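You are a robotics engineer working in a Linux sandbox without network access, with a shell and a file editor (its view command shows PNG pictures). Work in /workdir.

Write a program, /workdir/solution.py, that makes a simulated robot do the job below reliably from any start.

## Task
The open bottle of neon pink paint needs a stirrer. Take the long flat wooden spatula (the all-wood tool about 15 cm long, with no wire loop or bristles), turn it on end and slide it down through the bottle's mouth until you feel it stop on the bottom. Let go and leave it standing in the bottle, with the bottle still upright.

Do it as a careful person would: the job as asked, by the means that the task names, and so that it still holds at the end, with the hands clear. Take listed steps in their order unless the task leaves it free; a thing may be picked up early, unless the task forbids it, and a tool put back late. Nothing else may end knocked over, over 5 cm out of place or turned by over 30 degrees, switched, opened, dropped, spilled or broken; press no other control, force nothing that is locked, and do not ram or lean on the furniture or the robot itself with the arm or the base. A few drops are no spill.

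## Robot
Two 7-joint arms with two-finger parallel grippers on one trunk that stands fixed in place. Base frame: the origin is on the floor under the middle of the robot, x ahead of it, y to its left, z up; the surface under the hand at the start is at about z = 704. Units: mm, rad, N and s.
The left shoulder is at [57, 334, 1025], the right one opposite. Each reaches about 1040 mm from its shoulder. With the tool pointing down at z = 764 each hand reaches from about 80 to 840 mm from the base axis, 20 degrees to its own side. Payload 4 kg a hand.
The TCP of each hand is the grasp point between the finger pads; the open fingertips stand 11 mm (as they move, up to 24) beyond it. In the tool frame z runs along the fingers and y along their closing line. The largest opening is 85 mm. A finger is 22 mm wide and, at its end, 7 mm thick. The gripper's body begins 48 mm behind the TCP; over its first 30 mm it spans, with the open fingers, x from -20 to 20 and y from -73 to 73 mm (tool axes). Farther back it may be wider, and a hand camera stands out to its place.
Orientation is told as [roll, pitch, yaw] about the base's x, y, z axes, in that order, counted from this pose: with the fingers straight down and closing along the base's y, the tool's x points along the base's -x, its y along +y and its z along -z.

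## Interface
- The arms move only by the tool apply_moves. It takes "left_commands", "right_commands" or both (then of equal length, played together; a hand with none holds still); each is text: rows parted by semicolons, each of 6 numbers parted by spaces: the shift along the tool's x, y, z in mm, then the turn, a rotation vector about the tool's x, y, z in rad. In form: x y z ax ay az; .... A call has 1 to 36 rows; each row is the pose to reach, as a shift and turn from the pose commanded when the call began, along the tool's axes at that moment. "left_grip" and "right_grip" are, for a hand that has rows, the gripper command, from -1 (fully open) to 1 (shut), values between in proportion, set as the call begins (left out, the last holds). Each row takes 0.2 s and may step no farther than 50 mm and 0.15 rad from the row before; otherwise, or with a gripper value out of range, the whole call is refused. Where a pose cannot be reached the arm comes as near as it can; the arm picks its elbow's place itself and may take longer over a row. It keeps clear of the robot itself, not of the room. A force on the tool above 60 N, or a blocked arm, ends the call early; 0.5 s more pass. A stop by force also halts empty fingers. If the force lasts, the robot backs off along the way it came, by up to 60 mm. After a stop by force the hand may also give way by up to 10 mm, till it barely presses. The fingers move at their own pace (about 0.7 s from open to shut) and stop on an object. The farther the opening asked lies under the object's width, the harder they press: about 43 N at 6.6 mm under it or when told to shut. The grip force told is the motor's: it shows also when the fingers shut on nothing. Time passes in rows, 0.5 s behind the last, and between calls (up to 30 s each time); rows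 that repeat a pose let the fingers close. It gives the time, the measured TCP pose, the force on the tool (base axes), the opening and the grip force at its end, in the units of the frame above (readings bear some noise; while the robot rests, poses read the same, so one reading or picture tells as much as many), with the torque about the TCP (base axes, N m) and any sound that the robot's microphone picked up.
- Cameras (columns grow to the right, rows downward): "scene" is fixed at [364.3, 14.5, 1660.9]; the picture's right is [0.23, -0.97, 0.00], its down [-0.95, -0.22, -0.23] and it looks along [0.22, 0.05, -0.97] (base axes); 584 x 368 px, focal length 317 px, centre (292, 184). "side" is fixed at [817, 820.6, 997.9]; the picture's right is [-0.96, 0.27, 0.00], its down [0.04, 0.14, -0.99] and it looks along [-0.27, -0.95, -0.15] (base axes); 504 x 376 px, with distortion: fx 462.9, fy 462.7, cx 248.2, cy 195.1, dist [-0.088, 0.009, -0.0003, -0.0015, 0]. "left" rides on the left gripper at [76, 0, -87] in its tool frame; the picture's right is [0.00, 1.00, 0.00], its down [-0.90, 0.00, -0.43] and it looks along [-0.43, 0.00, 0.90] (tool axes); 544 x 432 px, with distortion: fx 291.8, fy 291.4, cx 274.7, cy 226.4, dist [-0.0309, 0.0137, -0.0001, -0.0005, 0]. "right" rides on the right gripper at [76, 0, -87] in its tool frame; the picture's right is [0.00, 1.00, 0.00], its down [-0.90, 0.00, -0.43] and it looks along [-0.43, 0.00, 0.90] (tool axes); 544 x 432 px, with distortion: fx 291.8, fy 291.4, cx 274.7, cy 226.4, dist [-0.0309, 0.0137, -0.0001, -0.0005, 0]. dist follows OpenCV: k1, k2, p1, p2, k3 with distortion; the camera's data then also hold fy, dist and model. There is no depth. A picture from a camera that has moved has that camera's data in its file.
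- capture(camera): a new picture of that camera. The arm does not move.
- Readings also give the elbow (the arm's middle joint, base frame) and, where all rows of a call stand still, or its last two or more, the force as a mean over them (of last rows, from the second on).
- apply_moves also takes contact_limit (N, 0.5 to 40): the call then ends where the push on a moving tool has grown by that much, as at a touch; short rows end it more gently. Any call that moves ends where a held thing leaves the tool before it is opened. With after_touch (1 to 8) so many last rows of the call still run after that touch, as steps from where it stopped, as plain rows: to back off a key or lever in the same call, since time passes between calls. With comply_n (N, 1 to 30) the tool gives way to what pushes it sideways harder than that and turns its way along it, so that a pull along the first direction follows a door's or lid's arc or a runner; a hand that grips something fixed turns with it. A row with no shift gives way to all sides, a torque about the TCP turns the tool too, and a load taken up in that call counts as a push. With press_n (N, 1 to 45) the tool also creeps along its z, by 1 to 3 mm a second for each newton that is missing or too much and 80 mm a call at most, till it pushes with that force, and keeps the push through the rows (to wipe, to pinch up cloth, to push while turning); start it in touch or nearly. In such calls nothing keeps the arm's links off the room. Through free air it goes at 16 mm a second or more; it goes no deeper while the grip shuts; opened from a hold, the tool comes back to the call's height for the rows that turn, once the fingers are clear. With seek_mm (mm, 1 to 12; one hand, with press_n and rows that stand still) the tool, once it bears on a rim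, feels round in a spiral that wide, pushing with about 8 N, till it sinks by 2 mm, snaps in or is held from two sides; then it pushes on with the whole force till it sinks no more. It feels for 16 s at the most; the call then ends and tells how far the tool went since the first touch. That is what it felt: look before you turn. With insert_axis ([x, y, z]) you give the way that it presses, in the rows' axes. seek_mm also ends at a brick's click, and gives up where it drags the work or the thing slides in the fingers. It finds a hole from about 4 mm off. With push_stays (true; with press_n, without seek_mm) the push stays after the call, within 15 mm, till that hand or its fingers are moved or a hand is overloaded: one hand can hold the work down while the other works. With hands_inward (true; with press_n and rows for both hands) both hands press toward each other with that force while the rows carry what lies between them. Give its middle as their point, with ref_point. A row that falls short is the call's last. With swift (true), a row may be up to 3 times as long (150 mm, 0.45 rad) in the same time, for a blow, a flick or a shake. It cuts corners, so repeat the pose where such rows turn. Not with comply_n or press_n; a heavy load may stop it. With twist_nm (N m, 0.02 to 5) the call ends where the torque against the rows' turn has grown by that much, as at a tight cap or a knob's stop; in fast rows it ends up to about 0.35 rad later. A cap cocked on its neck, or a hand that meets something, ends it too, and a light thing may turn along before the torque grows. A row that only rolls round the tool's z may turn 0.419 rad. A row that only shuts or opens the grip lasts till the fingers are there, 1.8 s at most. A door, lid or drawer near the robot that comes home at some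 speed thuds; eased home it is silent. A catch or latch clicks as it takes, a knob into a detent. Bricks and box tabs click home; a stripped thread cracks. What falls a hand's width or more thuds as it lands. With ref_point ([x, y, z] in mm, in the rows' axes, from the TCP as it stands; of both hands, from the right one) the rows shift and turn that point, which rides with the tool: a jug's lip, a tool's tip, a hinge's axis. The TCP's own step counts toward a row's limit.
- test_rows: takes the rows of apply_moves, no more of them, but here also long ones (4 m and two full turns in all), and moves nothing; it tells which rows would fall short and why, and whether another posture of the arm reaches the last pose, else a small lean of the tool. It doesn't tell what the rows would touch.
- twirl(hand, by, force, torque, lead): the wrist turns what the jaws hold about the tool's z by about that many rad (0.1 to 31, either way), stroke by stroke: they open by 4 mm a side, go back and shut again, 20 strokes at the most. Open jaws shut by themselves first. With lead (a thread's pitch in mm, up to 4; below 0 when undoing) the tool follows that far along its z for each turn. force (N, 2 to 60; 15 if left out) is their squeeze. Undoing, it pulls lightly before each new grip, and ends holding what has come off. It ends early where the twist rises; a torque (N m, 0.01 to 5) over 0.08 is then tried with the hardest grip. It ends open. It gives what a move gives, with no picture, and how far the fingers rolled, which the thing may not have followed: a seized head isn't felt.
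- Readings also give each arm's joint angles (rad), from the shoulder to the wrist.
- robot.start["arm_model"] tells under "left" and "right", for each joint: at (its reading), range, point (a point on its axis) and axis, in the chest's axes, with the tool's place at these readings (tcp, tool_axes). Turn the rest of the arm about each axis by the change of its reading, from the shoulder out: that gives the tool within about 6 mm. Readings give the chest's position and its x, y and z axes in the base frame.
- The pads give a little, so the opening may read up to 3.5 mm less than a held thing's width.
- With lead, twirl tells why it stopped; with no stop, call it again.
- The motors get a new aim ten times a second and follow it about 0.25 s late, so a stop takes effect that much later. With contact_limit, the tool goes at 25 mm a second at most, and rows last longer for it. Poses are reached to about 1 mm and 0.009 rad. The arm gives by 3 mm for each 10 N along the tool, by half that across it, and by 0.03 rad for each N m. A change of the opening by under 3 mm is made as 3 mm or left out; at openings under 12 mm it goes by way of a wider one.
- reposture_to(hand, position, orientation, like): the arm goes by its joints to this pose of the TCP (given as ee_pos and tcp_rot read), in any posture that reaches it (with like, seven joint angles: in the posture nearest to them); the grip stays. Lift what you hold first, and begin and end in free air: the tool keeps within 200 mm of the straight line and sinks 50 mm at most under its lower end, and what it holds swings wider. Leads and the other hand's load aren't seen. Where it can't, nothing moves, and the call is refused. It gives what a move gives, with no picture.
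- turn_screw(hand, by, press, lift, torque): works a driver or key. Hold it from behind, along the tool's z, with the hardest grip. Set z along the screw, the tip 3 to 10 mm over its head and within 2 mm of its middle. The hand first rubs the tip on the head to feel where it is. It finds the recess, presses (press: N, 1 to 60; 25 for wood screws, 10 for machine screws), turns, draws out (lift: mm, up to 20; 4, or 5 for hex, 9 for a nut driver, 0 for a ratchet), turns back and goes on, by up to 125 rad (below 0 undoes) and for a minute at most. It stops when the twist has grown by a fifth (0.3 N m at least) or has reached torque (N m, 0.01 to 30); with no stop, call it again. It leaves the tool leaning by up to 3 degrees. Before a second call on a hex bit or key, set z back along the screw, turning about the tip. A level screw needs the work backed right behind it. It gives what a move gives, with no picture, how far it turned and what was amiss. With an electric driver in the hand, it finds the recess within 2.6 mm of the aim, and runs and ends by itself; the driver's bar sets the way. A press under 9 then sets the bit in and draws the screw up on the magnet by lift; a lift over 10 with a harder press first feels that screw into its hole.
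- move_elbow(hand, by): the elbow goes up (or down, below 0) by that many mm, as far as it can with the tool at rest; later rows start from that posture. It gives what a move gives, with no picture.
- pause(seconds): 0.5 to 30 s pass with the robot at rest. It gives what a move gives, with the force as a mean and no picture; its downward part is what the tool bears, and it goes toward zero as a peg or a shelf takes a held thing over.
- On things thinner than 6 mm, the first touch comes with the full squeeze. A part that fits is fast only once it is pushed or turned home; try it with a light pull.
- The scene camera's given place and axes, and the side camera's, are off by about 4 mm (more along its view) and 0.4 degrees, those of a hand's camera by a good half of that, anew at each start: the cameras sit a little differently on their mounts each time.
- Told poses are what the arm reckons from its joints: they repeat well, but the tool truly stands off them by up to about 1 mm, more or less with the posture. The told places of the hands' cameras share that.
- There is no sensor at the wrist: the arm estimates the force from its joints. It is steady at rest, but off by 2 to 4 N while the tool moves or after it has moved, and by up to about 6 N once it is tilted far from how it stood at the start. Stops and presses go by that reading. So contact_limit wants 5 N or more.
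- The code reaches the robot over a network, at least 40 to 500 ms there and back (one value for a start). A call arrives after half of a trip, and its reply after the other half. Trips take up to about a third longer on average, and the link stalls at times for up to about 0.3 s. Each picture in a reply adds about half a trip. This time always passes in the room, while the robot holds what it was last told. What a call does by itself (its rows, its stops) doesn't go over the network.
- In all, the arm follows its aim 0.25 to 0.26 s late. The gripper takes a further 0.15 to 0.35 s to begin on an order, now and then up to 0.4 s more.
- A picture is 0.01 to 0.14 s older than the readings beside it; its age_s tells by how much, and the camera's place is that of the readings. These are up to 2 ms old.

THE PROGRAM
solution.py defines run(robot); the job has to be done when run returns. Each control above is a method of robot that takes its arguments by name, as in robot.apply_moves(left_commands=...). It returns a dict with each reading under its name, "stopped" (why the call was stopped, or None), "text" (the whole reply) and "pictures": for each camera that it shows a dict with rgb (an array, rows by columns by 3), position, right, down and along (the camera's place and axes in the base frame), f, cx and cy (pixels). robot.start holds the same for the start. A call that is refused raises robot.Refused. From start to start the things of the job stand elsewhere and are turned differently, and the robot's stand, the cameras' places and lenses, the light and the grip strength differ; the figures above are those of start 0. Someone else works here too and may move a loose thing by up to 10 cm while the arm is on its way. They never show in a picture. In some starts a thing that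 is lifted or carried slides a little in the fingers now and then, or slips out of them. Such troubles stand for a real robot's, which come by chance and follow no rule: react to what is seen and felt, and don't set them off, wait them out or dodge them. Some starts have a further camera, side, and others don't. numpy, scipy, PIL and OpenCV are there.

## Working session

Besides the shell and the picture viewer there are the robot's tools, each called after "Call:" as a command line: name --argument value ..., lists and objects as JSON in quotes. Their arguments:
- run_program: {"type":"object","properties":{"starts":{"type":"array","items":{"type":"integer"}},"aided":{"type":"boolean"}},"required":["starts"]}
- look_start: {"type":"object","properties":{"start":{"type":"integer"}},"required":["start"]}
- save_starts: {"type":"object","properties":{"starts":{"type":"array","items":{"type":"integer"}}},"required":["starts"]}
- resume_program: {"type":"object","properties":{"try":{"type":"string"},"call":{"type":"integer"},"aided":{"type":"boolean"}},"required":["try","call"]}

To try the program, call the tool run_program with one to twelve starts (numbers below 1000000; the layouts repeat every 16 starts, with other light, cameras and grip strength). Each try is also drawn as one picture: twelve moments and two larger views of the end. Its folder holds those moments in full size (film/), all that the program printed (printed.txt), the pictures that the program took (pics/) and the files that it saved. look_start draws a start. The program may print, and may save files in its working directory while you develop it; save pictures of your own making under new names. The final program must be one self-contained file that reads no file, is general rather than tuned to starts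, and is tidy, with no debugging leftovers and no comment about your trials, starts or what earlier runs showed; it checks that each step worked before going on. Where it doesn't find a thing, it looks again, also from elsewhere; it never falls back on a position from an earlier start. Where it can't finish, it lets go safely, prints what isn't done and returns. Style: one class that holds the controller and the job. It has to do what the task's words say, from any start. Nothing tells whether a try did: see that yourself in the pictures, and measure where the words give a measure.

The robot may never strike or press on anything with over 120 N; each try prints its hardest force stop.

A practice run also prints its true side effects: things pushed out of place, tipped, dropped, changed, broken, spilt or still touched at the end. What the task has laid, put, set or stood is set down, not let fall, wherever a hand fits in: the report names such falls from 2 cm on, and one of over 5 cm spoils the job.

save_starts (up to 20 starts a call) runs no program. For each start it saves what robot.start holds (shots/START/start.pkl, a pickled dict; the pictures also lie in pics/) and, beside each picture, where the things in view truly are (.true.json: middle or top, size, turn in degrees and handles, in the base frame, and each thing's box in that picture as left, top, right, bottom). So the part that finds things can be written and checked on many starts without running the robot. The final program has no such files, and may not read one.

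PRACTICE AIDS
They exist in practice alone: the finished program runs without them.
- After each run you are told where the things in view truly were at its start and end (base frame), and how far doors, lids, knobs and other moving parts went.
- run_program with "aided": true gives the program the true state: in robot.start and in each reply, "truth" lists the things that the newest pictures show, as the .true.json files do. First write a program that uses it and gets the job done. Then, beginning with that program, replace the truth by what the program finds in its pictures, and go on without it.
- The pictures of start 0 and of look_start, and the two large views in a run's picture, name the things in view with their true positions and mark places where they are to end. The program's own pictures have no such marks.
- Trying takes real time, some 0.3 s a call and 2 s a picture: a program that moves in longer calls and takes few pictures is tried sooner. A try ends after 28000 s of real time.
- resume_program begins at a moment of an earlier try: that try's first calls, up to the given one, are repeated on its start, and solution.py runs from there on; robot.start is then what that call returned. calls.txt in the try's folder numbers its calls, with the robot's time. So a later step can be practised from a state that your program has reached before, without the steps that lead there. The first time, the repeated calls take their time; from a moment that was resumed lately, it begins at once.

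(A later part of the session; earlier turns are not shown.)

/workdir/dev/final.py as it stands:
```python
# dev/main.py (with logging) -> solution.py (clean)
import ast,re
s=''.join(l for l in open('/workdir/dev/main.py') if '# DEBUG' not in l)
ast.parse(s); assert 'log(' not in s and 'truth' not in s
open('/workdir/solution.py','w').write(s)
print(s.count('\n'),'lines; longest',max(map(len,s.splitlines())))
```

```bash
cd /workdir && python dev/final.py && wc -l solution.py && sed -n 1,470p dev/main.py
```

```text
910 lines; longest 123
910 solution.py
"""Stand the wooden spatula in the open bottle of neon pink paint.

The hand leans along the spatula and pinches the very end of its handle, since only that end stays
above the bottle's rim. If the handle is out of reach, the spatula is first taken by its blade and
laid on the table the other way round. Lengths are in mm, angles in rad, poses 4 x 4 matrices of the TCP.
"""
from collections import namedtuple
from contextlib import suppress
from itertools import islice, product

import cv2
import numpy as np
from scipy.ndimage import map_coordinates
from scipy.optimize import minimize
from scipy.spatial.transform import Rotation

UP = np.array([0.0, 0.0, 1.0])
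HANDS = ("left", "right")

# The things: the bottle's profile as (height, radius), the spatula's as (distance from the butt, half width).
TABLE_Z = 704.0
PLATE_HEIGHT, PLATE_RADIUS, MAT_HEIGHT = 76.0, 140.0, 17.0
BOTTLE_HEIGHT, BOTTLE_FLOOR = 125.0, 3.0
BOTTLE_BODY = [(0.0, 24.0), (3.0, 26.0), (98.0, 26.0), (106.0, 21.5)]
BOTTLE_NECK = [(106.0, 21.5), (BOTTLE_HEIGHT, 21.5)]
LENGTH = 150.0
HALF_WIDTHS = [(0.0, 1.8), (1.2, 3.6), (7.0, 6.0), (45.0, 5.2), (80.0, 4.6), (105.0, 6.5), (124.0, 6.8), (133.0, 5.3),
               (139.0, 3.7), (148.0, 0.2)]
HALF_THICKNESSES = [(0.0, 2.6), (2.0, 3.1), (105.0, 3.1), (148.0, 0.9)]
OUTLINE_HEIGHT = {False: 5.0, True: 8.0}  # over what the spatula lies on: flat, and on its edge

# The hand, in tool axes: the fingertips' lower corner, and balls (x, y, z, radius) that cover hand and wrist.
CORNER = np.array([-11.0, 0.0, 23.5])
WRIST_DEPTH, WRIST_REACH = 310.0, (300.0, 722.0)
HAND_BALLS = np.array([[0, 25, -5, 15], [0, -25, -5, 15], [0, 48, -50, 22], [0, -48, -50, 22], [0, 0, -90, 40],
                       [-42, 0, -102, 25], [80, 0, -95, 28], [60, 25, -165, 30], [60, -25, -165, 30],
                       [0, 0, -160, 47], [0, 0, -235, 47], [0, 0, -310, 58]], float)
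BALL_UNDERSIDE = np.array([[0, 0, -1.0]] + [[np.cos(a) * c, np.sin(a) * c, -s] for c, s in ((0.71, 0.71), (1, 0))
                                            for a in np.arange(8) * np.pi / 4])
FULL_OPENING, PICK_OPENING = 85.0, 36.0
HANDLE_HOLD, MIDDLE_HOLD = 12.0, 45.0
DRAG_LENGTH = 110.0
REST_Z = TABLE_Z + 320
REST_JOINTS = np.array([-0.35, 0.1, 0.0, 1.8, 0.0, 1.2, 0.3])
LIFTS = sorted(product(range(0, 330, 30), repeat=2), key=sum)  # at the two ends of a route, the lowest first
TOUCH_FORCE = 6.0
ROUNDS, SEARCHES = 24, 3

Spatula = namedtuple("Spatula", "centre axis on_edge", defaults=[False])
Grasp = namedtuple("Grasp", "hand by_handle hold lean skew drag pose on_edge", defaults=[False])


def log(*words):  # DEBUG
    with open("log.txt", "a") as out: print(*words, file=out)  # DEBUG
# DEBUG
# DEBUG
def unit(v):
    return v / np.linalg.norm(v, axis=-1, keepdims=True)


def level(heading):
    return np.array([np.cos(heading), np.sin(heading), 0.0])


def heading_of(v):
    return np.arctan2(v[1], v[0])


def matrix(axes, origin):
    pose = np.eye(4)
    pose[:3, :3], pose[:3, 3] = axes, origin
    return pose


def hand_pose(point, heading, lean, ref=CORNER):
    """The pose that puts the tool's point ref on point, the fingers leaning from straight down toward heading."""
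    x = np.cos(lean) * level(heading) + np.sin(lean) * UP
    z = np.sin(lean) * level(heading) - np.cos(lean) * UP
    axes = np.column_stack([x, np.cross(z, x), z])
    return matrix(axes, point - axes @ ref)


def grasp_pose(spatula, by_handle, hold, lean, skew=0.0):
    """The pose with the fingertips down on either side of a lying spatula, hold away from one of its ends."""
    out = spatula.axis if by_handle else -spatula.axis
    corner = spatula.centre - (LENGTH / 2 - hold) * out - OUTLINE_HEIGHT[spatula.on_edge] * UP
    return hand_pose(corner, heading_of(out) + skew, lean)


def is_near(pose, other, distance, angle):
    return (np.linalg.norm((pose - other)[:3, 3]) < distance
            and Rotation.from_matrix(pose[:3, :3].T @ other[:3, :3]).magnitude() < angle)


def carried(pose, points):
    return points @ pose[:3, :3].T + pose[:3, 3]


def shifted(pose, by):
    return matrix(pose[:3, :3], pose[:3, 3] + by)


def backed(pose, distance):
    return shifted(pose, -distance * pose[:3, 2])


def swing_and_roll(start, end):
    """The turn from start to end, split into the shortest swing of the tool's z axis and a roll about it."""
    swing = Rotation.align_vectors([end[:3, 2]], [start[:3, 2]])[0]
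    rest = (swing.as_matrix() @ start[:3, :3]).T @ end[:3, :3]
    return swing, np.arctan2(rest[1, 0], rest[0, 0])


def between(start, end, step, turn, extra_roll=0.0):
    """Evenly spaced poses on the straight way from start to end; extra_roll is a number of full turns, in rad."""
    swing, roll = swing_and_roll(start, end)
    roll += extra_roll
    shift = end[:3, 3] - start[:3, 3]
    count = int(np.ceil(max(np.linalg.norm(shift) / step, np.hypot(roll, swing.magnitude()) / turn, 1)))
    shares = np.arange(1, count + 1)[:, None] / count
    axes = (Rotation.from_rotvec(shares * swing.as_rotvec()).as_matrix() @ start[:3, :3]
            @ Rotation.from_rotvec(shares * roll * UP).as_matrix())
    return [matrix(a, start[:3, 3] + share * shift) for a, share in zip(axes, shares)]


def lens(pic):
    inner = np.array([[pic["f"], 0, pic["cx"]], [0, pic.get("fy", pic["f"]), pic["cy"]], [0, 0, 1.0]])
    return inner, np.array(pic.get("dist", np.zeros(5)), float), np.array([pic["right"], pic["down"], pic["along"]])


def project(pic, points):
    inner, (k1, k2, p1, p2, k3), axes = lens(pic)
    local = (points - pic["position"]) @ axes.T
    depth = np.maximum(local[..., 2], 1.0)
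    x, y = np.clip(local[..., 0] / depth, -1.5, 1.5), np.clip(local[..., 1] / depth, -1.5, 1.5)
    r2 = x * x + y * y
    gain = 1 + r2 * (k1 + r2 * (k2 + r2 * k3))
    u = x * gain + 2 * p1 * x * y + p2 * (r2 + 2 * x * x)
    v = y * gain + p1 * (r2 + 2 * y * y) + 2 * p2 * x * y
    return np.stack([u * inner[0, 0] + inner[0, 2], v * inner[1, 1] + inner[1, 2]], -1)


def sight_line(pic, pixel):
    inner, dist, axes = lens(pic)
    x, y = cv2.undistortPoints(np.array([[pixel]], float), inner, dist).ravel()
    return np.array([x, y, 1.0]) @ axes


def at_height(pic, point, z):
    """Where the line of sight through point meets the height z."""
    ray = point - pic["position"]
    return pic["position"] + ray * (z - pic["position"][2]) / ray[2]


def sample(pic, image, points, outside=0.0):
    pixels = project(pic, points)
    return map_coordinates(image, [pixels[..., 1], pixels[..., 0]], order=1, cval=outside)


def level_grid(centre, reach, pitch, heading=0.0):
    steps = np.arange(-reach, reach + pitch / 2, pitch)
    return centre + steps[None, :, None] * level(heading) + steps[:, None, None] * level(heading + np.pi / 2)


def climb(score, start, steps):
    """The nearest maximum of score, and its place."""
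    start = np.array(start, float)
    options = {"initial_simplex": np.vstack([start, start + np.diag(steps)]), "xatol": 0.05, "fatol": 1e-4}
    fit = minimize(lambda x: -score(x), start, method="Nelder-Mead", options=options)
    return -fit.fun, fit.x


def channels(pic):
    """Red, green and blue, smoothed and balanced on the whitest things in view; what is burnt out stays on top."""
    raw = cv2.GaussianBlur(pic["rgb"].astype(np.float32), (0, 0), 0.7)
    pixels = raw[::3, ::3].reshape(-1, 3)
    pixels = pixels[pixels.max(1) < 250]
    pixels = pixels[pixels.min(1) >= np.percentile(pixels.min(1), 80)]
    by_coolness = pixels[np.argsort(pixels[:, 2] / pixels[:, 0])]
    white = np.median(by_coolness[len(pixels) // 2:len(pixels) * 9 // 10], axis=0)
    rgb = raw * np.clip(white.mean() / white, 0.9, 1.1)
    return cv2.split(np.where(raw > 250, rgb.max(2, keepdims=True), rgb))


def woodiness(pic):
    """How much each pixel looks like pale wood: yellowish, or nearly burnt out against a dark ground."""
    r, g, b = channels(pic)
    yellow = (np.minimum(r, g) - b - np.maximum(g - r, 0) - np.maximum(r - 1.45 * g, 0)) / (r + g + b + 60)
    r, g, b = cv2.split(cv2.GaussianBlur(pic["rgb"].astype(np.float32), (0, 0), 0.7))
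    alone = cv2.blur(np.float32(g > 140), (121, 121)) < 0.27
    glare = np.clip((g - 160) / 50, 0, 1) * np.clip((r - b - 8) / 12, 0, 1) * alone
    return np.maximum(np.maximum(yellow, 0.08 * glare), 0.015)


def pinkness(pic):
    r, g, b = channels(pic)
    excess = r - g - 0.8 * np.maximum(g - b, 0) - 1.5 * np.maximum(b - 0.35 * r - 0.65 * g - 15, 0)
    return np.clip((excess / (r + 25) - 0.15) / 0.25, 0, 1)


def find_plate(pic):
    """The middle of the turntable's top: a pale disc with a clay-stained centre."""
    r, g, b = channels(pic)
    pale = np.float32((np.minimum(np.minimum(r, g), b) > 0.45 * np.percentile((r + g + b) / 3, 97)) & (g - r < 0.15 * g))
    stain = woodiness(pic) * pale
    pitch = 5.0
    grid = level_grid(np.array([700.0, 0.0, TABLE_Z + PLATE_HEIGHT]), 600, pitch)
    seen = sample(pic, np.ones_like(r), grid)
    radius = np.hypot(*np.mgrid[-40:41, -40:41]) * pitch

    def mean(image, inner, outer):
        ring = np.float32((radius >= inner) & (radius < outer))
        return cv2.filter2D(sample(pic, image, grid), -1, ring) / (cv2.filter2D(seen, -1, ring) + 0.05 * ring.sum())

    rim = PLATE_RADIUS
    score = (np.minimum(mean(pale, 0, rim), mean(pale, rim - 20, rim)) - mean(pale, rim, rim + 20)
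             + 3 * (mean(stain, 0, 100) - mean(stain, rim - 12, rim)))
    return grid[np.unravel_index(np.argmax(score), score.shape)] if score.max() > 0.65 else None


def bottle_mask(pic, foot):
    mask = np.zeros(pic["rgb"].shape[:2], np.uint8)
    circle = np.array([level(a) for a in np.linspace(0, 2 * np.pi, 32, endpoint=False)])
    for part in (BOTTLE_BODY, BOTTLE_NECK):
        rings = np.vstack([foot + height * UP + radius * circle for height, radius in part])
        cv2.fillConvexPoly(mask, cv2.convexHull(np.int32(project(pic, rings) * 16)), 1, shift=4)
    return mask > 0


def find_bottle(pic, near=None):
    """The foot of the bright pink thing whose outline is that of the upright bottle, if given not far from near."""
    pink, red = pinkness(pic), channels(pic)[0]
    solid = cv2.morphologyEx(np.uint8(pink > 0.5), cv2.MORPH_CLOSE, np.ones((3, 21)))
    _, labels, stats, centres = cv2.connectedComponentsWithStats(solid)
    found = [(0.7, None)]
    for label in 1 + np.argsort(-stats[1:, cv2.CC_STAT_AREA])[:4]:
        ray = sight_line(pic, centres[label])
        if stats[label, cv2.CC_STAT_AREA] < 80 or ray[2] > -0.05 or np.percentile(red[labels == label], 80) < 128:
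            continue
        blob = np.maximum(pink, cv2.erode(solid, np.ones((3, 3)))) * cv2.dilate(np.uint8(labels == label), np.ones((5, 5)))
        area = blob.sum()

        def overlap(xy):
            mask = bottle_mask(pic, np.append(xy, TABLE_Z))
            common = blob[mask].sum()
            return common / (area + np.count_nonzero(mask) - common)

        quality, xy = climb(overlap, at_height(pic, pic["position"] + ray, TABLE_Z + 85)[:2], [10, 10])
        if near is None or np.linalg.norm(xy - near[:2]) < 220:
            found.append((quality, np.append(xy, TABLE_Z)))
    log("bottle", [(round(float(q), 2), p) for q, p in found[1:]])  # DEBUG
    return max(found, key=lambda fit: fit[0])[1]


def spot_sticks(pic, centre, reach):
    """Wood-coloured streaks about as long as the spatula, on the level of centre, the clearest first."""
    wood = woodiness(pic)
    found = []
    for heading in np.radians(np.arange(0, 180, 4)):
        grid = level_grid(centre, reach, 2.0, heading)
        view = cv2.blur(sample(pic, wood, grid), (3, 3))
        ridge = view - np.maximum(np.roll(view, 6, 0), np.roll(view, -6, 0))
        piece = cv2.blur(np.clip(ridge, -0.02, 0.06), (13, 1))
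        pieces = np.array([np.roll(piece, shift, 1) for shift in (-26, -13, 0, 13, 26)])
        beyond = np.maximum(np.roll(piece, 47, 1), np.roll(piece, -47, 1))
        score = 0.5 * (pieces.min(0) + pieces.mean(0)) - 0.3 * np.maximum(beyond, 0)
        for _ in range(3):
            row, col = np.unravel_index(np.argmax(score), score.shape)
            if score[row, col] > 0.012:
                found.append((score[row, col], Spatula(grid[row, col], level(heading))))
            score[max(row - 15, 0):row + 15, max(col - 40, 0):col + 40] = -1
    sticks = []
    for _, stick in sorted(found, key=lambda entry: -entry[0]):
        if all(np.linalg.norm(stick.centre - other.centre) > 50 for other in sticks):
            log("stick", round(float(_), 3), stick.centre)  # DEBUG
            sticks.append(stick)
    return sticks


def outline(profile):
    """Points on the spatula's outline, as (along, across) from its middle, and their normals; four on the butt first."""
    knots = np.array(profile).T
    along = np.concatenate([np.arange(1, 10, 1.0), np.arange(11, 125, 4.0), np.arange(126, 147, 1.5)])
    slope = np.interp(along + 0.5, *knots) - np.interp(along - 0.5, *knots)
    points = np.column_stack([along - LENGTH / 2, np.interp(along, *knots)])
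    normals = unit(np.column_stack([-slope, np.ones_like(slope)]))
    butt = np.array([[-LENGTH / 2, side] for side in (-1.5, -0.5, 0.5, 1.5)])
    tip = np.array([[knots[0, -1] - LENGTH / 2, 0.0]] * 4)
    return (np.vstack([butt, points, points * [1, -1], tip]),
            np.vstack([[[-1, 0]] * 4, normals, normals * [1, -1], [[2, 0]] * 4]))


OUTLINES = {False: outline(HALF_WIDTHS), True: outline(HALF_THICKNESSES)}


def contrasts(pic):
    """Two images in which the spatula stands out: by its colour, and by its paleness."""
    return woodiness(pic) / 0.06, channels(pic)[1] / 90


def edge_match(pic, images, spatula, across, gap):
    """How well one of the images falls off at each point of this spatula's outline, up to 1; gap is the blur allowed."""
    points, normals = OUTLINES[spatula.on_edge]
    sides = spatula.centre + np.array([points - gap * normals, points + gap * normals]) @ [spatula.axis, across]
    falls = [np.subtract(*sample(pic, image, sides)) for image in images]
    return np.tanh(np.max(falls, axis=0))


def fit_lying(pic, guess):
    """The match and the place of a spatula that lies near guess; its axis runs from handle to blade."""
    images = contrasts(pic)
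    fits = []
    for heading in heading_of(guess.axis) + np.array([0, np.pi]):
        def place(x):
            centre = guess.centre + x[0] * level(heading) + x[1] * level(heading + np.pi / 2)
            axis = level(heading + x[3] / 100)
            return Spatula(at_height(pic, centre, centre[2] + x[2]), axis, guess.on_edge), np.cross(UP, axis)

        def match(x, gap):
            return edge_match(pic, images, *place(x), gap).mean() - (x[2] / 70) ** 2

        _, (_, aside, _, yaw) = climb(lambda x: match(x, 3.0), np.zeros(4), [6, 3, 9, 3])
        for along in (-12, -6, 0, 6, 12):
            quality, x = climb(lambda x: match(x, 1.5), [along, aside, 0, yaw], [3, 1.5, 4, 1.5])
            butt = edge_match(pic, images, *place(x), 2.0)[:4].mean()
            fits.append((min(quality, 0.35 + butt), place(x)[0]))
    log("lying", guess.on_edge, [(round(float(q), 3), s.centre, round(float(np.degrees(heading_of(s.axis))), 1)) for q, s in (max(f, key=lambda f: f[0]) for f in (fits[:5], fits[5:]))])  # DEBUG
    return max(fits, key=lambda fit: fit[0])


def held_spatula(grasp, pitch=0.0, yaw=0.0, aside=0.0, slide=0.0):
    """The spatula in tool axes, pivoted about the pinch and slid out of it; also the direction across it."""
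    rise = OUTLINE_HEIGHT[grasp.on_edge] - 2
    pinch = CORNER + [rise * np.sin(grasp.lean), aside, -rise * np.cos(grasp.lean)]
    lean = grasp.lean + pitch
    out = unit(np.array([np.cos(lean), np.tan(yaw), np.sin(lean)]))
    across = np.cross([-np.sin(lean), 0, np.cos(lean)], out)
    centre = pinch + (LENGTH / 2 - grasp.hold + slide) * out
    return Spatula(centre, out if grasp.by_handle else -out, grasp.on_edge), across


def fit_held(pic, pose, grasp):
    """The match, and the spatula in tool axes, as the hand's own camera sees it."""
    images = contrasts(pic)

    def place(x):
        return held_spatula(grasp, x[0] / 100, x[1] / 100, x[2], x[3])

    def match(x, gap):
        (centre, axis, on_edge), across = place(x)
        axes = pose[:3, :3]
        fit = edge_match(pic, images, Spatula(carried(pose, centre), axes @ axis, on_edge), axes @ across, gap)
        return fit.mean() - (x[0] / 60) ** 2 - (x[3] / 40) ** 2

    coarse = [(pitch, yaw, aside, 0) for pitch in range(-16, 17, 4) for yaw in range(-15, 16, 3) for aside in (-3, 0, 3)]
    starts = sorted(coarse, key=lambda x: -match(x, 3.0))[:5]
    quality, x = max((climb(lambda x: match(x, 1.5), start, [3, 1.5, 1.5, 3]) for start in starts), key=lambda fit: fit[0])
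    log("held", round(float(quality), 3), "pitch, yaw deg", np.degrees(x[:2] / 100), "aside, slide", x[2:])  # DEBUG
    return quality, place(x)[0]


def fills_mouth(pic, foot):
    """Whether something that is not pink stands in the bottle's mouth."""
    grid = level_grid(np.zeros(3), 18, 1.0).reshape(-1, 3)
    mouth = foot + BOTTLE_HEIGHT * UP + grid[np.linalg.norm(grid, axis=1) < 18]
    share = np.mean(sample(pic, pinkness(pic), mouth, outside=1.0) < 0.6)
    log("mouth", round(float(share), 3))  # DEBUG
    return share > 0.04


class StirrerJob:
    """Controls both arms and does the job. A step that fails raises RuntimeError, and the job starts over."""

    def __init__(self, robot):
        self.robot = robot
        self.state = robot.start
        chest, chest_axes = np.array(self.state["chest position"]), np.array(self.state["chest axes"])
        arms = [(hand, self.state["arm_model"][hand]) for hand in HANDS]
        self.shoulder = {hand: chest + model["point"][1] @ chest_axes for hand, model in arms}
        self.wrist_sense = {hand: np.sign(np.dot(model["axis"][6], model["tool_axes"][2])) for hand, model in arms}
        self.plate = self.bottle = self.overview = None
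        self.grasp = self.held = self.blind_hand = None
        self.was_over_mouth = False
        self.dead_ends, self.used_berths = [], []
        self.searches = 0

    # Moving

    def pose(self, hand):
        axes = Rotation.from_euler("xyz", self.state[hand + "_tcp_rot"]).as_matrix() @ np.diag([-1.0, 1.0, -1.0])
        return matrix(axes, self.state[hand + "_ee_pos"])

    def rows(self, hand, poses):
        steps = np.linalg.inv(self.pose(hand)) @ np.array(poses)
        turns = Rotation.from_matrix(steps[:, :3, :3]).as_rotvec()
        for before, turn in zip(turns, turns[1:]):
            if np.linalg.norm(turn - before) > np.pi:  # past half a turn: go on the same way round
                turn -= 2 * np.pi * unit(turn)
        numbers = np.hstack([steps[:, :3, 3], turns])
        return {hand + "_commands": ";".join(" ".join(f"{value:.4f}" for value in row) for row in numbers)}

    def follow(self, hand, poses, **options):
        """Go through poses; returns why the arm stopped early, or None."""
        for first in range(0, len(poses), 36):
            self.state = self.robot.apply_moves(**self.rows(hand, poses[first:first + 36]), **options)
            stopped = self.state["stopped"]
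            s = self.state  # DEBUG
            log("   t", s["time"], hand, "corner", carried(self.pose(hand), CORNER), "F", s[hand + "_ft_force"], "open", s[hand + "_opening"], s[hand + "_grasp_force"], "q", np.array(s[hand + "_joint angles"]), (s["stopped"] or "")[:110], s.get("sound", ""))  # DEBUG
            self.check_grip()
            if stopped:
                return stopped
        return None

    def check_grip(self):
        """Make sure that the fingers still press on the spatula, if they held it."""
        if self.grasp is None:
            return
        hand = self.grasp.hand
        if self.state[hand + "_grasp_force"] < 8:
            self.state = self.robot.pause(seconds=1.0)
            log("weak grip", self.state[hand + "_opening"], self.state[hand + "_grasp_force"])  # DEBUG
        if not 2 < self.state[hand + "_opening"] < 24:
            self.grasp = self.held = None
            self.grip(hand, PICK_OPENING)
            raise RuntimeError("the spatula is not in the fingers")

    def arrive(self, hand, path):
        stopped = self.follow(hand, path)
        if stopped or np.linalg.norm((self.pose(hand) - path[-1])[:3, 3]) > 8:
            self.dead_ends.append((hand, path[-1]))
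            raise RuntimeError(f"the {hand} arm did not get where it was sent ({stopped or 'out of reach'})")

    def move(self, hand, goal, step=25.0):
        self.arrive(hand, between(self.pose(hand), goal, step, 0.08))

    def feel(self, hand, goal, step=1.0):
        """Creep toward goal; returns whether the hand touched something on the way."""
        return self.follow(hand, between(self.pose(hand), goal, step, 0.08), contact_limit=TOUCH_FORCE) is not None

    def grip(self, hand, opening):
        self.follow(hand, [self.pose(hand)] * 5, **{hand + "_grip": 1 - 2 * opening / FULL_OPENING})

    def skyline(self, points):
        """The height that things may reach under these points: the table is bare only in front of the turntable."""
        if self.plate is None or self.bottle is None:
            return TABLE_Z + LENGTH
        ahead, aside = np.moveaxis(points[..., :2] - self.plate[:2], -1, 0)
        zones = [(np.linalg.norm(points[..., :2] - self.bottle[:2], axis=-1) < 45, BOTTLE_HEIGHT + 8),
                 (np.hypot(ahead, aside) < PLATE_RADIUS + 8, PLATE_HEIGHT),
                 (ahead > 120, 250),
                 ((np.abs(aside) > 350) & (ahead > -250), 220),
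                 ((np.abs(aside) > 175) & (ahead > -140) | (aside < -270) & (ahead > -210), 100),
                 (ahead > -140, MAT_HEIGHT + 5)]
        return TABLE_Z + np.select(*zip(*zones), 0)

    def clearance(self, poses, loaded=False, floor=TABLE_Z):
        """The least room under the hand, and under what it holds, at these poses."""
        balls = HAND_BALLS
        if loaded:
            line = self.held.centre + np.linspace(-LENGTH / 2, LENGTH / 2, 7)[:, None] * self.held.axis
            balls = np.vstack([balls, np.column_stack([line, np.full(len(line), 20.0)])])
        centres = np.array([carried(pose, balls[:, :3]) for pose in poses])
        points = centres[:, :, None] + balls[:, 3, None, None] * BALL_UNDERSIDE
        return np.min(points[..., 2] - np.maximum(self.skyline(points), floor))

    def stretch(self, hand, pose):
        return np.linalg.norm(backed(pose, WRIST_DEPTH)[:3, 3] - self.shoulder[hand])

    def suits(self, hand, poses):
        """Whether these poses are within the arm's length and clear of the room."""
```

```bash
cd /workdir && sed -n 471,960p dev/main.py
```

```text
        return (all(WRIST_REACH[0] < self.stretch(hand, pose) < WRIST_REACH[1] for pose in poses)
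                and self.clearance(poses) > 3)

    def reachable(self, hand, poses):
        picks = np.unique(np.linspace(0, len(poses) - 1, 36).round().astype(int))
        text = self.robot.test_rows(**self.rows(hand, [poses[i] for i in picks]))["text"]
        if "every row is in reach" not in text: log("test", hand, text[:400])  # DEBUG
        return "every row is in reach" in text

    def routes(self, hand, goal):
        """Ways to goal: straight if it is near, else over the things, rolling either way round. A load is kept low."""
        start, loaded = self.pose(hand), self.grasp is not None and hand == self.grasp.hand
        straight = between(start, goal, 25, 0.08)
        if is_near(start, goal, 100, 0.5) and self.clearance(straight, loaded) > 12:
            yield straight
        floor = TABLE_Z + (20 if loaded else LENGTH)
        roll = swing_and_roll(start, goal)[1]
        wrist = self.wrist_sense[hand] * self.state[hand + "_joint angles"][6] + roll
        for extra in sorted([0, -np.copysign(2 * np.pi, roll)], key=lambda extra: abs(wrist + extra)):
            for up, down in LIFTS:
                first, last = shifted(start, up * UP), shifted(goal, down * UP)
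                if self.clearance([first, last], loaded, floor) > 12:
                    across = between(first, last, 30, 0.1, extra)
                    if self.clearance(across, loaded, floor) > 12:
                        yield between(start, first, 30, 0.1) + across + between(last, goal, 30, 0.1)
                        break

    def travel(self, hand, goal, then=()):
        """Go to goal by a way from which the poses in then can be reached, too; returns False if there is none."""
        onward = [pose for a, b in zip([goal, *then], then) for pose in between(a, b, 30, 0.1)]
        if any(hand == other and is_near(pose, end, 25, 0.2) for pose in (goal, *onward) for other, end in self.dead_ends):
            return False
        for path in self.routes(hand, goal):
            if self.reachable(hand, path + onward):
                log("route", hand, len(path), "z", path[0][2, 3].round(), max(p[2, 3] for p in path).round(), "loaded" * (self.grasp is not None))  # DEBUG
                self.arrive(hand, path)
                return True
        return False

    def rise(self, hand):
        pose = self.pose(hand)
        if pose[2, 3] < REST_Z - 10:
            self.move(hand, shifted(pose, (REST_Z - pose[2, 3]) * UP))

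    def park(self, hand):
        """Take the hand to its rest, high at its own side; a wound-up arm unwinds there, out of the other's way."""
        position = np.array([380, 1.3 * self.shoulder[hand][1], REST_Z])
        goal = hand_pose(position, 0.0, 0.0, ref=np.zeros(3))
        by_joints = {"hand": hand, "position": position.tolist(), "orientation": [0.0, 0.0, np.pi]}
        if not (is_near(self.pose(hand), goal, 20, 0.2) or self.travel(hand, goal)):
            log("REPOSTURE", hand)  # DEBUG
            with suppress(RuntimeError):
                self.rise(hand)
            self.state = self.robot.reposture_to(**by_joints)
        if np.abs(self.state[hand + "_joint angles"] - REST_JOINTS).max() > 1.7:
            log("UNWIND", hand, self.state[hand + "_joint angles"])  # DEBUG
            with suppress(self.robot.Refused):
                self.state = self.robot.reposture_to(**by_joints, like=REST_JOINTS.tolist())

    # Looking

    def look(self, camera):
        reply = self.robot.capture(camera=camera)  # DEBUG
        log("look", camera, [(t["name"][:9], t["centre"], t.get("yaw"), t.get("tilt")) for t in reply.get("truth", []) if "spatula" in t["name"] or "pink paint bottle" in t["name"]])  # DEBUG
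        for t in reply.get("truth", []):  # DEBUG
            if "spatula" in t["name"] and self.grasp and camera == self.grasp.hand: log("   true hold", 75 - np.linalg.norm(t["centre"] - carried(self.pose(camera), held_spatula(self.grasp._replace(hold=75))[0].centre)), "true centre in tool", carried(np.linalg.inv(self.pose(camera)), np.array(t["centre"])))  # DEBUG
        return reply["pictures"][camera]  # DEBUG
        return self.robot.capture(camera=camera)["pictures"][camera]

    def survey(self):
        """A picture from above, with the arms out of the way."""
        for hand in HANDS:
            self.park(hand)
        self.overview = self.look("scene")
        return self.overview

    def views(self):
        """Fresh pictures of the table, one at a time: from above, then from each hand held over it."""
        yield self.survey()
        yield self.survey()
        for hand, other in (HANDS, HANDS[::-1]):
            for lean in np.radians([50, 20]):
                self.park(other)
                if self.travel(hand, hand_pose(np.array([420, 0.4 * self.shoulder[hand][1], REST_Z]), 0.0, lean)):
                    yield self.look(hand)

    def resting(self, pic, spatula):
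        """The spatula moved along the line of sight onto what lies under it: turntable, mat or table."""
        for height in (PLATE_HEIGHT, MAT_HEIGHT, 0):
            centre = at_height(pic, spatula.centre, TABLE_Z + height + OUTLINE_HEIGHT[spatula.on_edge])
            offset = (centre - self.plate)[:2]
            if np.linalg.norm(offset) < PLATE_RADIUS or (height < PLATE_HEIGHT and offset[0] > -130):
                break
        return spatula._replace(centre=centre)

    @staticmethod
    def on_mat(spatula):
        return MAT_HEIGHT < spatula.centre[2] - TABLE_Z < PLATE_HEIGHT

    def sightings(self):
        """The likeliest new place of the spatula in one view after the other; finds turntable and bottle on the way."""
        tried = []
        for pic in self.views():
            self.track_bottle(pic)
            self.plate = find_plate(pic) if self.plate is None else self.plate
            log("plate", self.plate)  # DEBUG
            if self.plate is None or self.bottle is None:
                continue
            middle = self.plate + [-200, -60, OUTLINE_HEIGHT[False]]
            sticks = [self.resting(pic, stick) for stick in spot_sticks(pic, middle, 480)]
            for stick in sorted(sticks, key=self.on_mat):
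                if (np.all(np.abs(stick.centre - middle) < 330) and self.grasps(stick)
                        and all(np.linalg.norm(stick.centre - place) > 15 for place in tried)):
                    tried.append(stick.centre)
                    yield stick
                    break

    def track_bottle(self, pic):
        """Take the bottle's place from this picture; returns by how much it has changed, or None if it isn't seen."""
        bottle = find_bottle(pic, self.bottle)
        if bottle is None:
            return None
        before, self.bottle = bottle if self.bottle is None else self.bottle, bottle
        return np.linalg.norm(bottle - before)

    def inspect(self, hand, guess):
        """The spatula lying near guess, as the hand's camera sees it in one of a few pictures, or None."""
        return next(filter(None, (self.recognise(self.look(hand), guess) for _ in range(3))), None)

    def recognise(self, pic, guess):
        """The spatula lying near guess in this picture, or None.

        Among the thin tools on the mat only its flat outline counts; elsewhere it may also lie on its edge.
        """
        for stick in spot_sticks(pic, guess.centre, 200)[:3]:
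            ways = [False] if self.on_mat(self.resting(pic, stick)) else [False, True]
            fits = [fit_lying(pic, self.resting(pic, stick._replace(on_edge=on_edge))) for on_edge in ways]
            quality, spatula = max(fits, key=lambda fit: fit[0])
            if quality > 0.44 and np.linalg.norm(spatula.centre - guess.centre) < LENGTH:
                height = self.resting(pic, spatula).centre[2]
                to_near_end = np.copysign(LENGTH / 2, (pic["position"] - spatula.centre) @ spatula.axis) * spatula.axis
                log("-> centre", at_height(pic, spatula.centre + to_near_end, height) - to_near_end, "EDGE" * spatula.on_edge, round(quality, 2))  # DEBUG
                return spatula._replace(centre=at_height(pic, spatula.centre + to_near_end, height) - to_near_end)
        return None

    def check_hold(self):
        """Measure how the spatula sits in the fingers; returns the picture."""
        hand = self.grasp.hand
        pic = self.look(hand)
        quality, held = fit_held(pic, self.pose(hand), self.grasp)
        if quality < 0.25:
            raise RuntimeError("the spatula is not to be seen in the fingers")
        self.held = held
        log("   fit centre in tool", held.centre)  # DEBUG
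        return pic

    # Picking up and laying down

    def is_open(self, points):
        """Whether these points lie well within the bare part of the table, and away from the bottle."""
        offsets = (points - self.plate)[:, :2]
        return (np.all((offsets > [-470, -300]) & (offsets < [-110, 170]))
                and np.linalg.norm((points - self.bottle)[:, :2], axis=1).min() > 50)

    def grasps(self, spatula):
        """The ways to take the spatula, the best first.

        Askew, the shutting fingers swing it into line. Only the turntable has room for a wide swing;
        elsewhere a spatula that is hemmed in has to be dragged into the open first.
        """
        ways = [(True, HANDLE_HOLD, lean, 0, False) for lean in (50, 45, 55, 40, 35)]
        ways += [(False, hold, lean, 0, False) for hold in (MIDDLE_HOLD, 28.0) for lean in (50, 45, 55, 40, 30, 20)]
        on_plate = spatula.centre[2] > TABLE_Z + PLATE_HEIGHT
        askew = [(MIDDLE_HOLD, lean, skew, False)
                 for skew in ((12, 24, 36, 48, 56) if on_plate else (12,)) for lean in (45, 55)]
        if not on_plate:
            askew += [(hold, 57, skew, True) for hold in (70.0, 45.0, 25.0) for skew in (90, 60, 30)]
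        ways += [(by_handle, hold, lean, side * skew, drag)
                 for hold, lean, skew, drag in askew for side in (1, -1) for by_handle in (True, False)]
        line = spatula.centre + np.linspace(-LENGTH / 2, LENGTH / 2, 5)[:, None] * spatula.axis
        options = []
        for rank, (by_handle, hold, lean, skew, drag) in enumerate(ways):
            lean, skew = np.radians([lean, skew])
            pose = grasp_pose(spatula, by_handle, hold, lean, skew)
            poses = [pose, shifted(pose, 30 * UP), backed(pose, 110)]
            if drag:
                pull = -DRAG_LENGTH * level(heading_of(pose[:3, 2]))
                poses[0] = shifted(pose, 14 * UP)
                poses.append(shifted(poses[0], pull))
                if not self.is_open(np.vstack([line + pull / 2, line + pull])):
                    continue
            for hand in HANDS:
                if self.suits(hand, poses):
                    cost = (10 * (hold != HANDLE_HOLD) + rank + max(self.stretch(hand, pose) - 600, 0) / 40
                            + np.linalg.norm((self.pose(hand) - pose)[:3, 3]) / 300 + 20 * (hand == self.blind_hand))
                    options.append((cost, Grasp(hand, by_handle, hold, lean, skew, drag, pose)))
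        return [grasp for _, grasp in sorted(options, key=lambda option: option[0])]

    def hover(self, spatula):
        """Bring a hand to where it looks along the spatula, ready to take it; returns that grasp, or None."""
        for grasp in self.grasps(spatula)[:20]:
            self.park(HANDS[grasp.hand == "left"])
            if self.travel(grasp.hand, backed(grasp.pose, 110), then=[grasp.pose]):
                log("hover", grasp[:3], np.degrees(grasp[3:5]), "DRAG" * grasp.drag)  # DEBUG
                self.grip(grasp.hand, 0 if grasp.drag else PICK_OPENING / np.cos(grasp.skew))
                return grasp
        return None

    def confirm(self, grasp, spatula):
        """Look again; returns the spatula as seen, and the grasp fitted to it if that changes it but little."""
        seen = self.inspect(grasp.hand, spatula)
        if seen is None:
            return None, None
        pose = grasp_pose(seen, grasp.by_handle, grasp.hold, grasp.lean, grasp.skew)
        return seen, grasp._replace(pose=pose) if is_near(pose, grasp.pose, 12, 0.1) else None

    def pick(self, spatula):
        """Take the spatula that is thought to lie there; returns False if it doesn't, or is out of reach."""
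        for _ in range(8):
            planned = self.hover(spatula)
            if planned is None:
                return False
            hand = planned.hand
            spatula, grasp = self.confirm(planned, spatula)
            if grasp:
                self.move(hand, shifted(grasp.pose, 14 * UP), 15)
                seen, grasp = self.confirm(grasp, spatula)
                if grasp is None:
                    print("The spatula is no longer where it was.")
                elif grasp.drag:
                    self.drag(grasp)
                else:
                    self.pinch(grasp)
                    return True
                self.move(hand, shifted(backed(self.pose(hand), 100), 10 * UP))
                spatula = self.inspect(hand, spatula) or seen
            if spatula is None:
                self.blind_hand = hand
                return False
        return False

    def touch_down(self, hand, pose, margin):
        """Lower the hand till it feels the surface, which it should within margin above pose."""
        for _ in range(3):
            if not self.feel(hand, shifted(pose, -14 * UP)):
                break
            if self.pose(hand)[2, 3] < pose[2, 3] + margin:
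                return
        self.dead_ends.append((hand, pose))
        raise RuntimeError("the surface is not felt where it should be")

    def drag(self, grasp):
        """Put the shut fingers down behind the spatula, or on it if there is no room, and draw it back."""
        hand, ahead = grasp.hand, level(heading_of(grasp.pose[:3, 2]))
        for behind in (12 / abs(np.sin(grasp.skew)), 4):
            pose = shifted(grasp.pose, behind * ahead)
            self.move(hand, shifted(pose, 24 * UP))
            self.touch_down(hand, pose, 22)
            if self.pose(hand)[2, 3] < pose[2, 3] + 9:
                break
        sink = np.clip(self.pose(hand)[2, 3] - pose[2, 3] - 0.5, 0, 3)
        self.move(hand, shifted(self.pose(hand), -behind * ahead - sink * UP), 4)
        self.move(hand, shifted(self.pose(hand), -DRAG_LENGTH * ahead), 6)
        self.move(hand, shifted(self.pose(hand), 14 * UP), 6)

    def pinch(self, grasp):
        """Shut the fingers just above the surface and lift. A skew pinch only lines the spatula up for a second one."""
        hand, self.blind_hand = grasp.hand, None
        offset = carried(grasp.pose, CORNER) - self.plate
        overhangs = abs(offset[2]) < 10 and np.linalg.norm(offset) > PLATE_RADIUS - 20
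        self.move(hand, shifted(grasp.pose, 7 * UP))
        for opening in (24, 0) if grasp.skew else (0,):
            if overhangs:  # past the turntable's rim there is no surface to feel
                self.feel(hand, shifted(grasp.pose, -1.0 * UP))
            else:
                self.touch_down(hand, grasp.pose, 2.5)
            self.move(hand, shifted(self.pose(hand), 1.3 * UP))
            self.grip(hand, 0)
            if opening:
                self.grip(hand, opening)
        self.grasp = grasp._replace(on_edge=self.state[hand + "_opening"] < 7.5)
        self.held = held_spatula(self.grasp)[0]
        self.check_grip()
        self.move(hand, shifted(self.pose(hand), 30 * UP), 8)
        self.check_hold()

    def is_bare(self, spatula):
        """Whether the overview shows plain table all round this place."""
        grid = level_grid(spatula.centre, LENGTH / 2 + 25, 5.0, heading_of(spatula.axis))[12:-12]
        brightest = cv2.blur(self.overview["rgb"].max(2).astype(np.float32), (3, 3))
        values = sample(self.overview, brightest, grid, outside=255.0)
        return np.median(values) < 140 and np.percentile(values, 99) < np.median(values) + 50

    def berths(self):
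        """Places on the bare table where the held spatula can be laid for its handle to be taken, the best first."""
        hand, by_handle, hold, lean = self.grasp[:4]
        inward = -np.copysign(np.pi / 2, self.shoulder[hand][1])
        options = []
        for ahead in range(-400, -239, 40):
            for aside in range(-240, 41, 56):
                for turn in np.radians(np.arange(-60, 61, 20)):
                    centre, out = self.plate * [1, 1, 0] + [ahead, aside, TABLE_Z + 5], level(inward + turn)
                    spatula = Spatula(centre, out if by_handle else -out)
                    pose, retake = grasp_pose(spatula, by_handle, hold, lean), grasp_pose(spatula, True, HANDLE_HOLD, 0.87)
                    room = min(np.linalg.norm((centre + d * out - self.bottle)[:2]) for d in range(-180, 181, 60))
                    stretch = max(self.stretch(hand, pose), min(self.stretch(other, retake) for other in HANDS))
                    cost = (abs(turn) + max(stretch - 640, 0) / 40 + max(150 - room, 0) / 40
                            + abs(ahead + 320) / 80 + abs(aside + 70) / 300
                            + sum(np.linalg.norm(centre - used) < 60 for used in self.used_berths) / 2)
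                    options.append((cost, pose, spatula))
        for _, pose, spatula in sorted(options, key=lambda option: option[0]):
            if (self.suits(hand, [pose, backed(pose, 110)]) and self.is_bare(spatula)
                    and any(grasp.hold == HANDLE_HOLD for grasp in self.grasps(spatula))):
                yield pose, spatula

    def lay_down(self):
        """Lay the spatula on the table and let go of it; returns its place."""
        hand = self.grasp.hand
        for pose, spatula in islice(self.berths(), 25):
            log("lay", spatula)  # DEBUG
            if not self.travel(hand, shifted(pose, 60 * UP), then=[pose, backed(pose, 100)]):
                continue
            if (self.track_bottle(self.look("scene")) or 0) > 25:
                raise RuntimeError("the bottle has been moved")
            self.move(hand, shifted(pose, 12 * UP), 12)
            self.touch_down(hand, pose, 8)
            self.let_go(PICK_OPENING)
            self.used_berths.append(spatula.centre)
            return spatula
        raise RuntimeError("there is no place to lay the spatula down")

    def let_go(self, opening):
        hand = self.grasp.hand
        self.grasp = self.held = None
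        self.grip(hand, opening)
        self.move(hand, shifted(self.pose(hand), 12 * UP), 6)
        self.move(hand, backed(self.pose(hand), 90), 15)

    # Inserting

    def upright_pose(self, heading, height, back=0.0):
        """The pose in which the spatula hangs plumb with its tip this high over the bottle's rim.

        It hangs a little off the middle of the mouth, which leaves the lowest corner of the fingers more room.
        """
        axis = self.held.axis
        pose = hand_pose(np.zeros(3), heading, np.arctan2(axis[2], axis[0]) - np.pi / 2, ref=self.tip())
        mouth = self.bottle + BOTTLE_HEIGHT * UP + (back - 4.0) * level(heading)
        return shifted(pose, mouth - height * pose[:3, :3] @ axis)

    def tip(self):
        return self.held.centre + LENGTH / 2 * self.held.axis

    def turn_on_end(self):
        """Carry the spatula to the bottle and hang it plumb beside the mouth, over the table; returns the heading."""
        hand = self.grasp.hand
        home, now = heading_of(self.shoulder[hand] - self.bottle), heading_of(self.pose(hand)[:3, 0])
        side = np.sign(np.sin(now - home)) or 1
        headings = home + side * np.radians([55, 80, -55, -80, 30, -30, 110, -110, 0])
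        for heading in sorted(headings, key=lambda h: (self.bottle + 50 * level(h) - self.plate)[0] < -450):
            view, above, deep = (self.upright_pose(heading, *place) for place in ((25, 50), (12,), (-BOTTLE_HEIGHT,)))
            if (all(380 < self.stretch(hand, pose) < 700 for pose in (view, above, deep))
                    and self.clearance([view, above, shifted(deep, 30 * UP)]) > 20
                    and self.travel(hand, view, then=[above, deep, backed(deep, 100)])):
                return heading
        raise RuntimeError("the hand finds no way to the bottle")

    def bottle_shift(self, pic):
        """How far the bottle is from where it was thought to be, by this picture or else by one from above."""
        shift = self.track_bottle(pic)
        if shift is None:
            shift = self.track_bottle(self.look("scene"))
        if shift is None:
            raise RuntimeError("the bottle is not to be seen")
        return shift

    def tip_is_inside(self):
        """Whether the hand's camera sees the spatula enter the mouth, and the bottle's wall hide its tip."""
        hand = self.grasp.hand
        pic = self.look(hand)
        blade = carried(self.pose(hand), self.tip() - np.arange(6, 22)[:, None] * self.held.axis)
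        log("inside", np.median(sample(pic, woodiness(pic), blade)))  # DEBUG
        hidden = np.median(sample(pic, woodiness(pic), blade)) < 0.04
        return self.bottle_shift(pic) < 10 and hidden and fills_mouth(pic, self.bottle)

    def enter_mouth(self):
        """Bring the spatula's tip into the bottle's mouth; returns the hand's heading."""
        hand = self.grasp.hand
        for _ in range(4):
            heading = self.turn_on_end()
            if self.bottle_shift(self.check_hold()) > 30:
                continue
            self.was_over_mouth = True
            self.move(hand, self.upright_pose(heading, 12), 15)
            if self.bottle_shift(self.check_hold()) > 12:
                continue
            if np.linalg.norm(self.tip() - CORNER) > LENGTH - 4:
                raise RuntimeError("the spatula has slid to the very end of the fingers")
            self.move(hand, self.upright_pose(heading, 8), 15)
            if not self.feel(hand, self.upright_pose(heading, -65), 4) and self.tip_is_inside():
                return heading
            self.rise(hand)
        raise RuntimeError("the spatula does not go into the mouth")

    def insert(self):
        """Slide the spatula down till it stops on the bottom, and let go; returns whether it is seen standing there."""
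        hand = self.grasp.hand
        heading = self.enter_mouth()
        depth = BOTTLE_HEIGHT - BOTTLE_FLOOR
        self.feel(hand, self.upright_pose(heading, 14 - depth), 5)
        for _ in range(2):  # the second touch makes sure of the first
            self.touch_down(hand, self.upright_pose(heading, -depth), 14)
        log("tip", carried(self.pose(hand), self.tip()))  # DEBUG
        self.look(hand)  # DEBUG
        self.let_go(19)
        pic = self.look(hand)
        return self.track_bottle(pic) is not None and fills_mouth(pic, self.bottle)

    def stands_in_bottle(self):
        """Whether the spatula is in the bottle, by a look at the mouth from above."""
        self.track_bottle(self.survey())
        for hand in sorted(HANDS, key=lambda hand: np.linalg.norm(self.shoulder[hand] - self.bottle)):
            heading = heading_of(self.bottle - self.shoulder[hand])
            if self.travel(hand, hand_pose(self.bottle + 200 * UP - 90 * level(heading), heading, np.radians(35))):
                pic = self.look(hand)
                if self.track_bottle(pic) is not None:
                    return fills_mouth(pic, self.bottle)
                self.park(hand)
        raise RuntimeError("the bottle's mouth is not to be seen")

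    # The job

    def attempt(self):
        """One round from whatever state the last one left; returns whether the spatula stands in the bottle."""
        if self.was_over_mouth and self.grasp is None:
            if self.stands_in_bottle():
                return True
            self.was_over_mouth = False
        if not (self.grasp and self.pick(self.lay_down())) and not any(map(self.pick, self.sightings())):
            self.searches += 1
            raise RuntimeError("the spatula is not found within reach")
        return self.grasp.hold == HANDLE_HOLD and self.insert()

    def set_down(self):
        """Lower the held spatula onto whatever is under it, and let go."""
        hand = self.grasp.hand
        self.feel(hand, shifted(self.pose(hand), (TABLE_Z - self.pose(hand)[2, 3]) * UP), 5)
        self.let_go(PICK_OPENING)

    def guarded(self, step, *arguments):
        """The result of step, or None if it fails."""
        try:
            return step(*arguments)
        except (RuntimeError, self.robot.Refused) as trouble:
            print("Trouble:", trouble)
            log("TROUBLE", trouble)  # DEBUG
            return None

    def run(self):
        np.set_printoptions(precision=1, suppress=True, linewidth=200)  # DEBUG
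        done = any(self.guarded(self.attempt) for _ in range(ROUNDS) if self.searches < SEARCHES)
        for put_away in (self.lay_down, self.set_down):
            if self.grasp:
                self.guarded(put_away)
        for hand in HANDS:
            self.guarded(self.park, hand)
        print("The spatula stands in the bottle." if done else "Not done: the spatula does not stand in the bottle.")


def run(robot):
    StirrerJob(robot).run()
```

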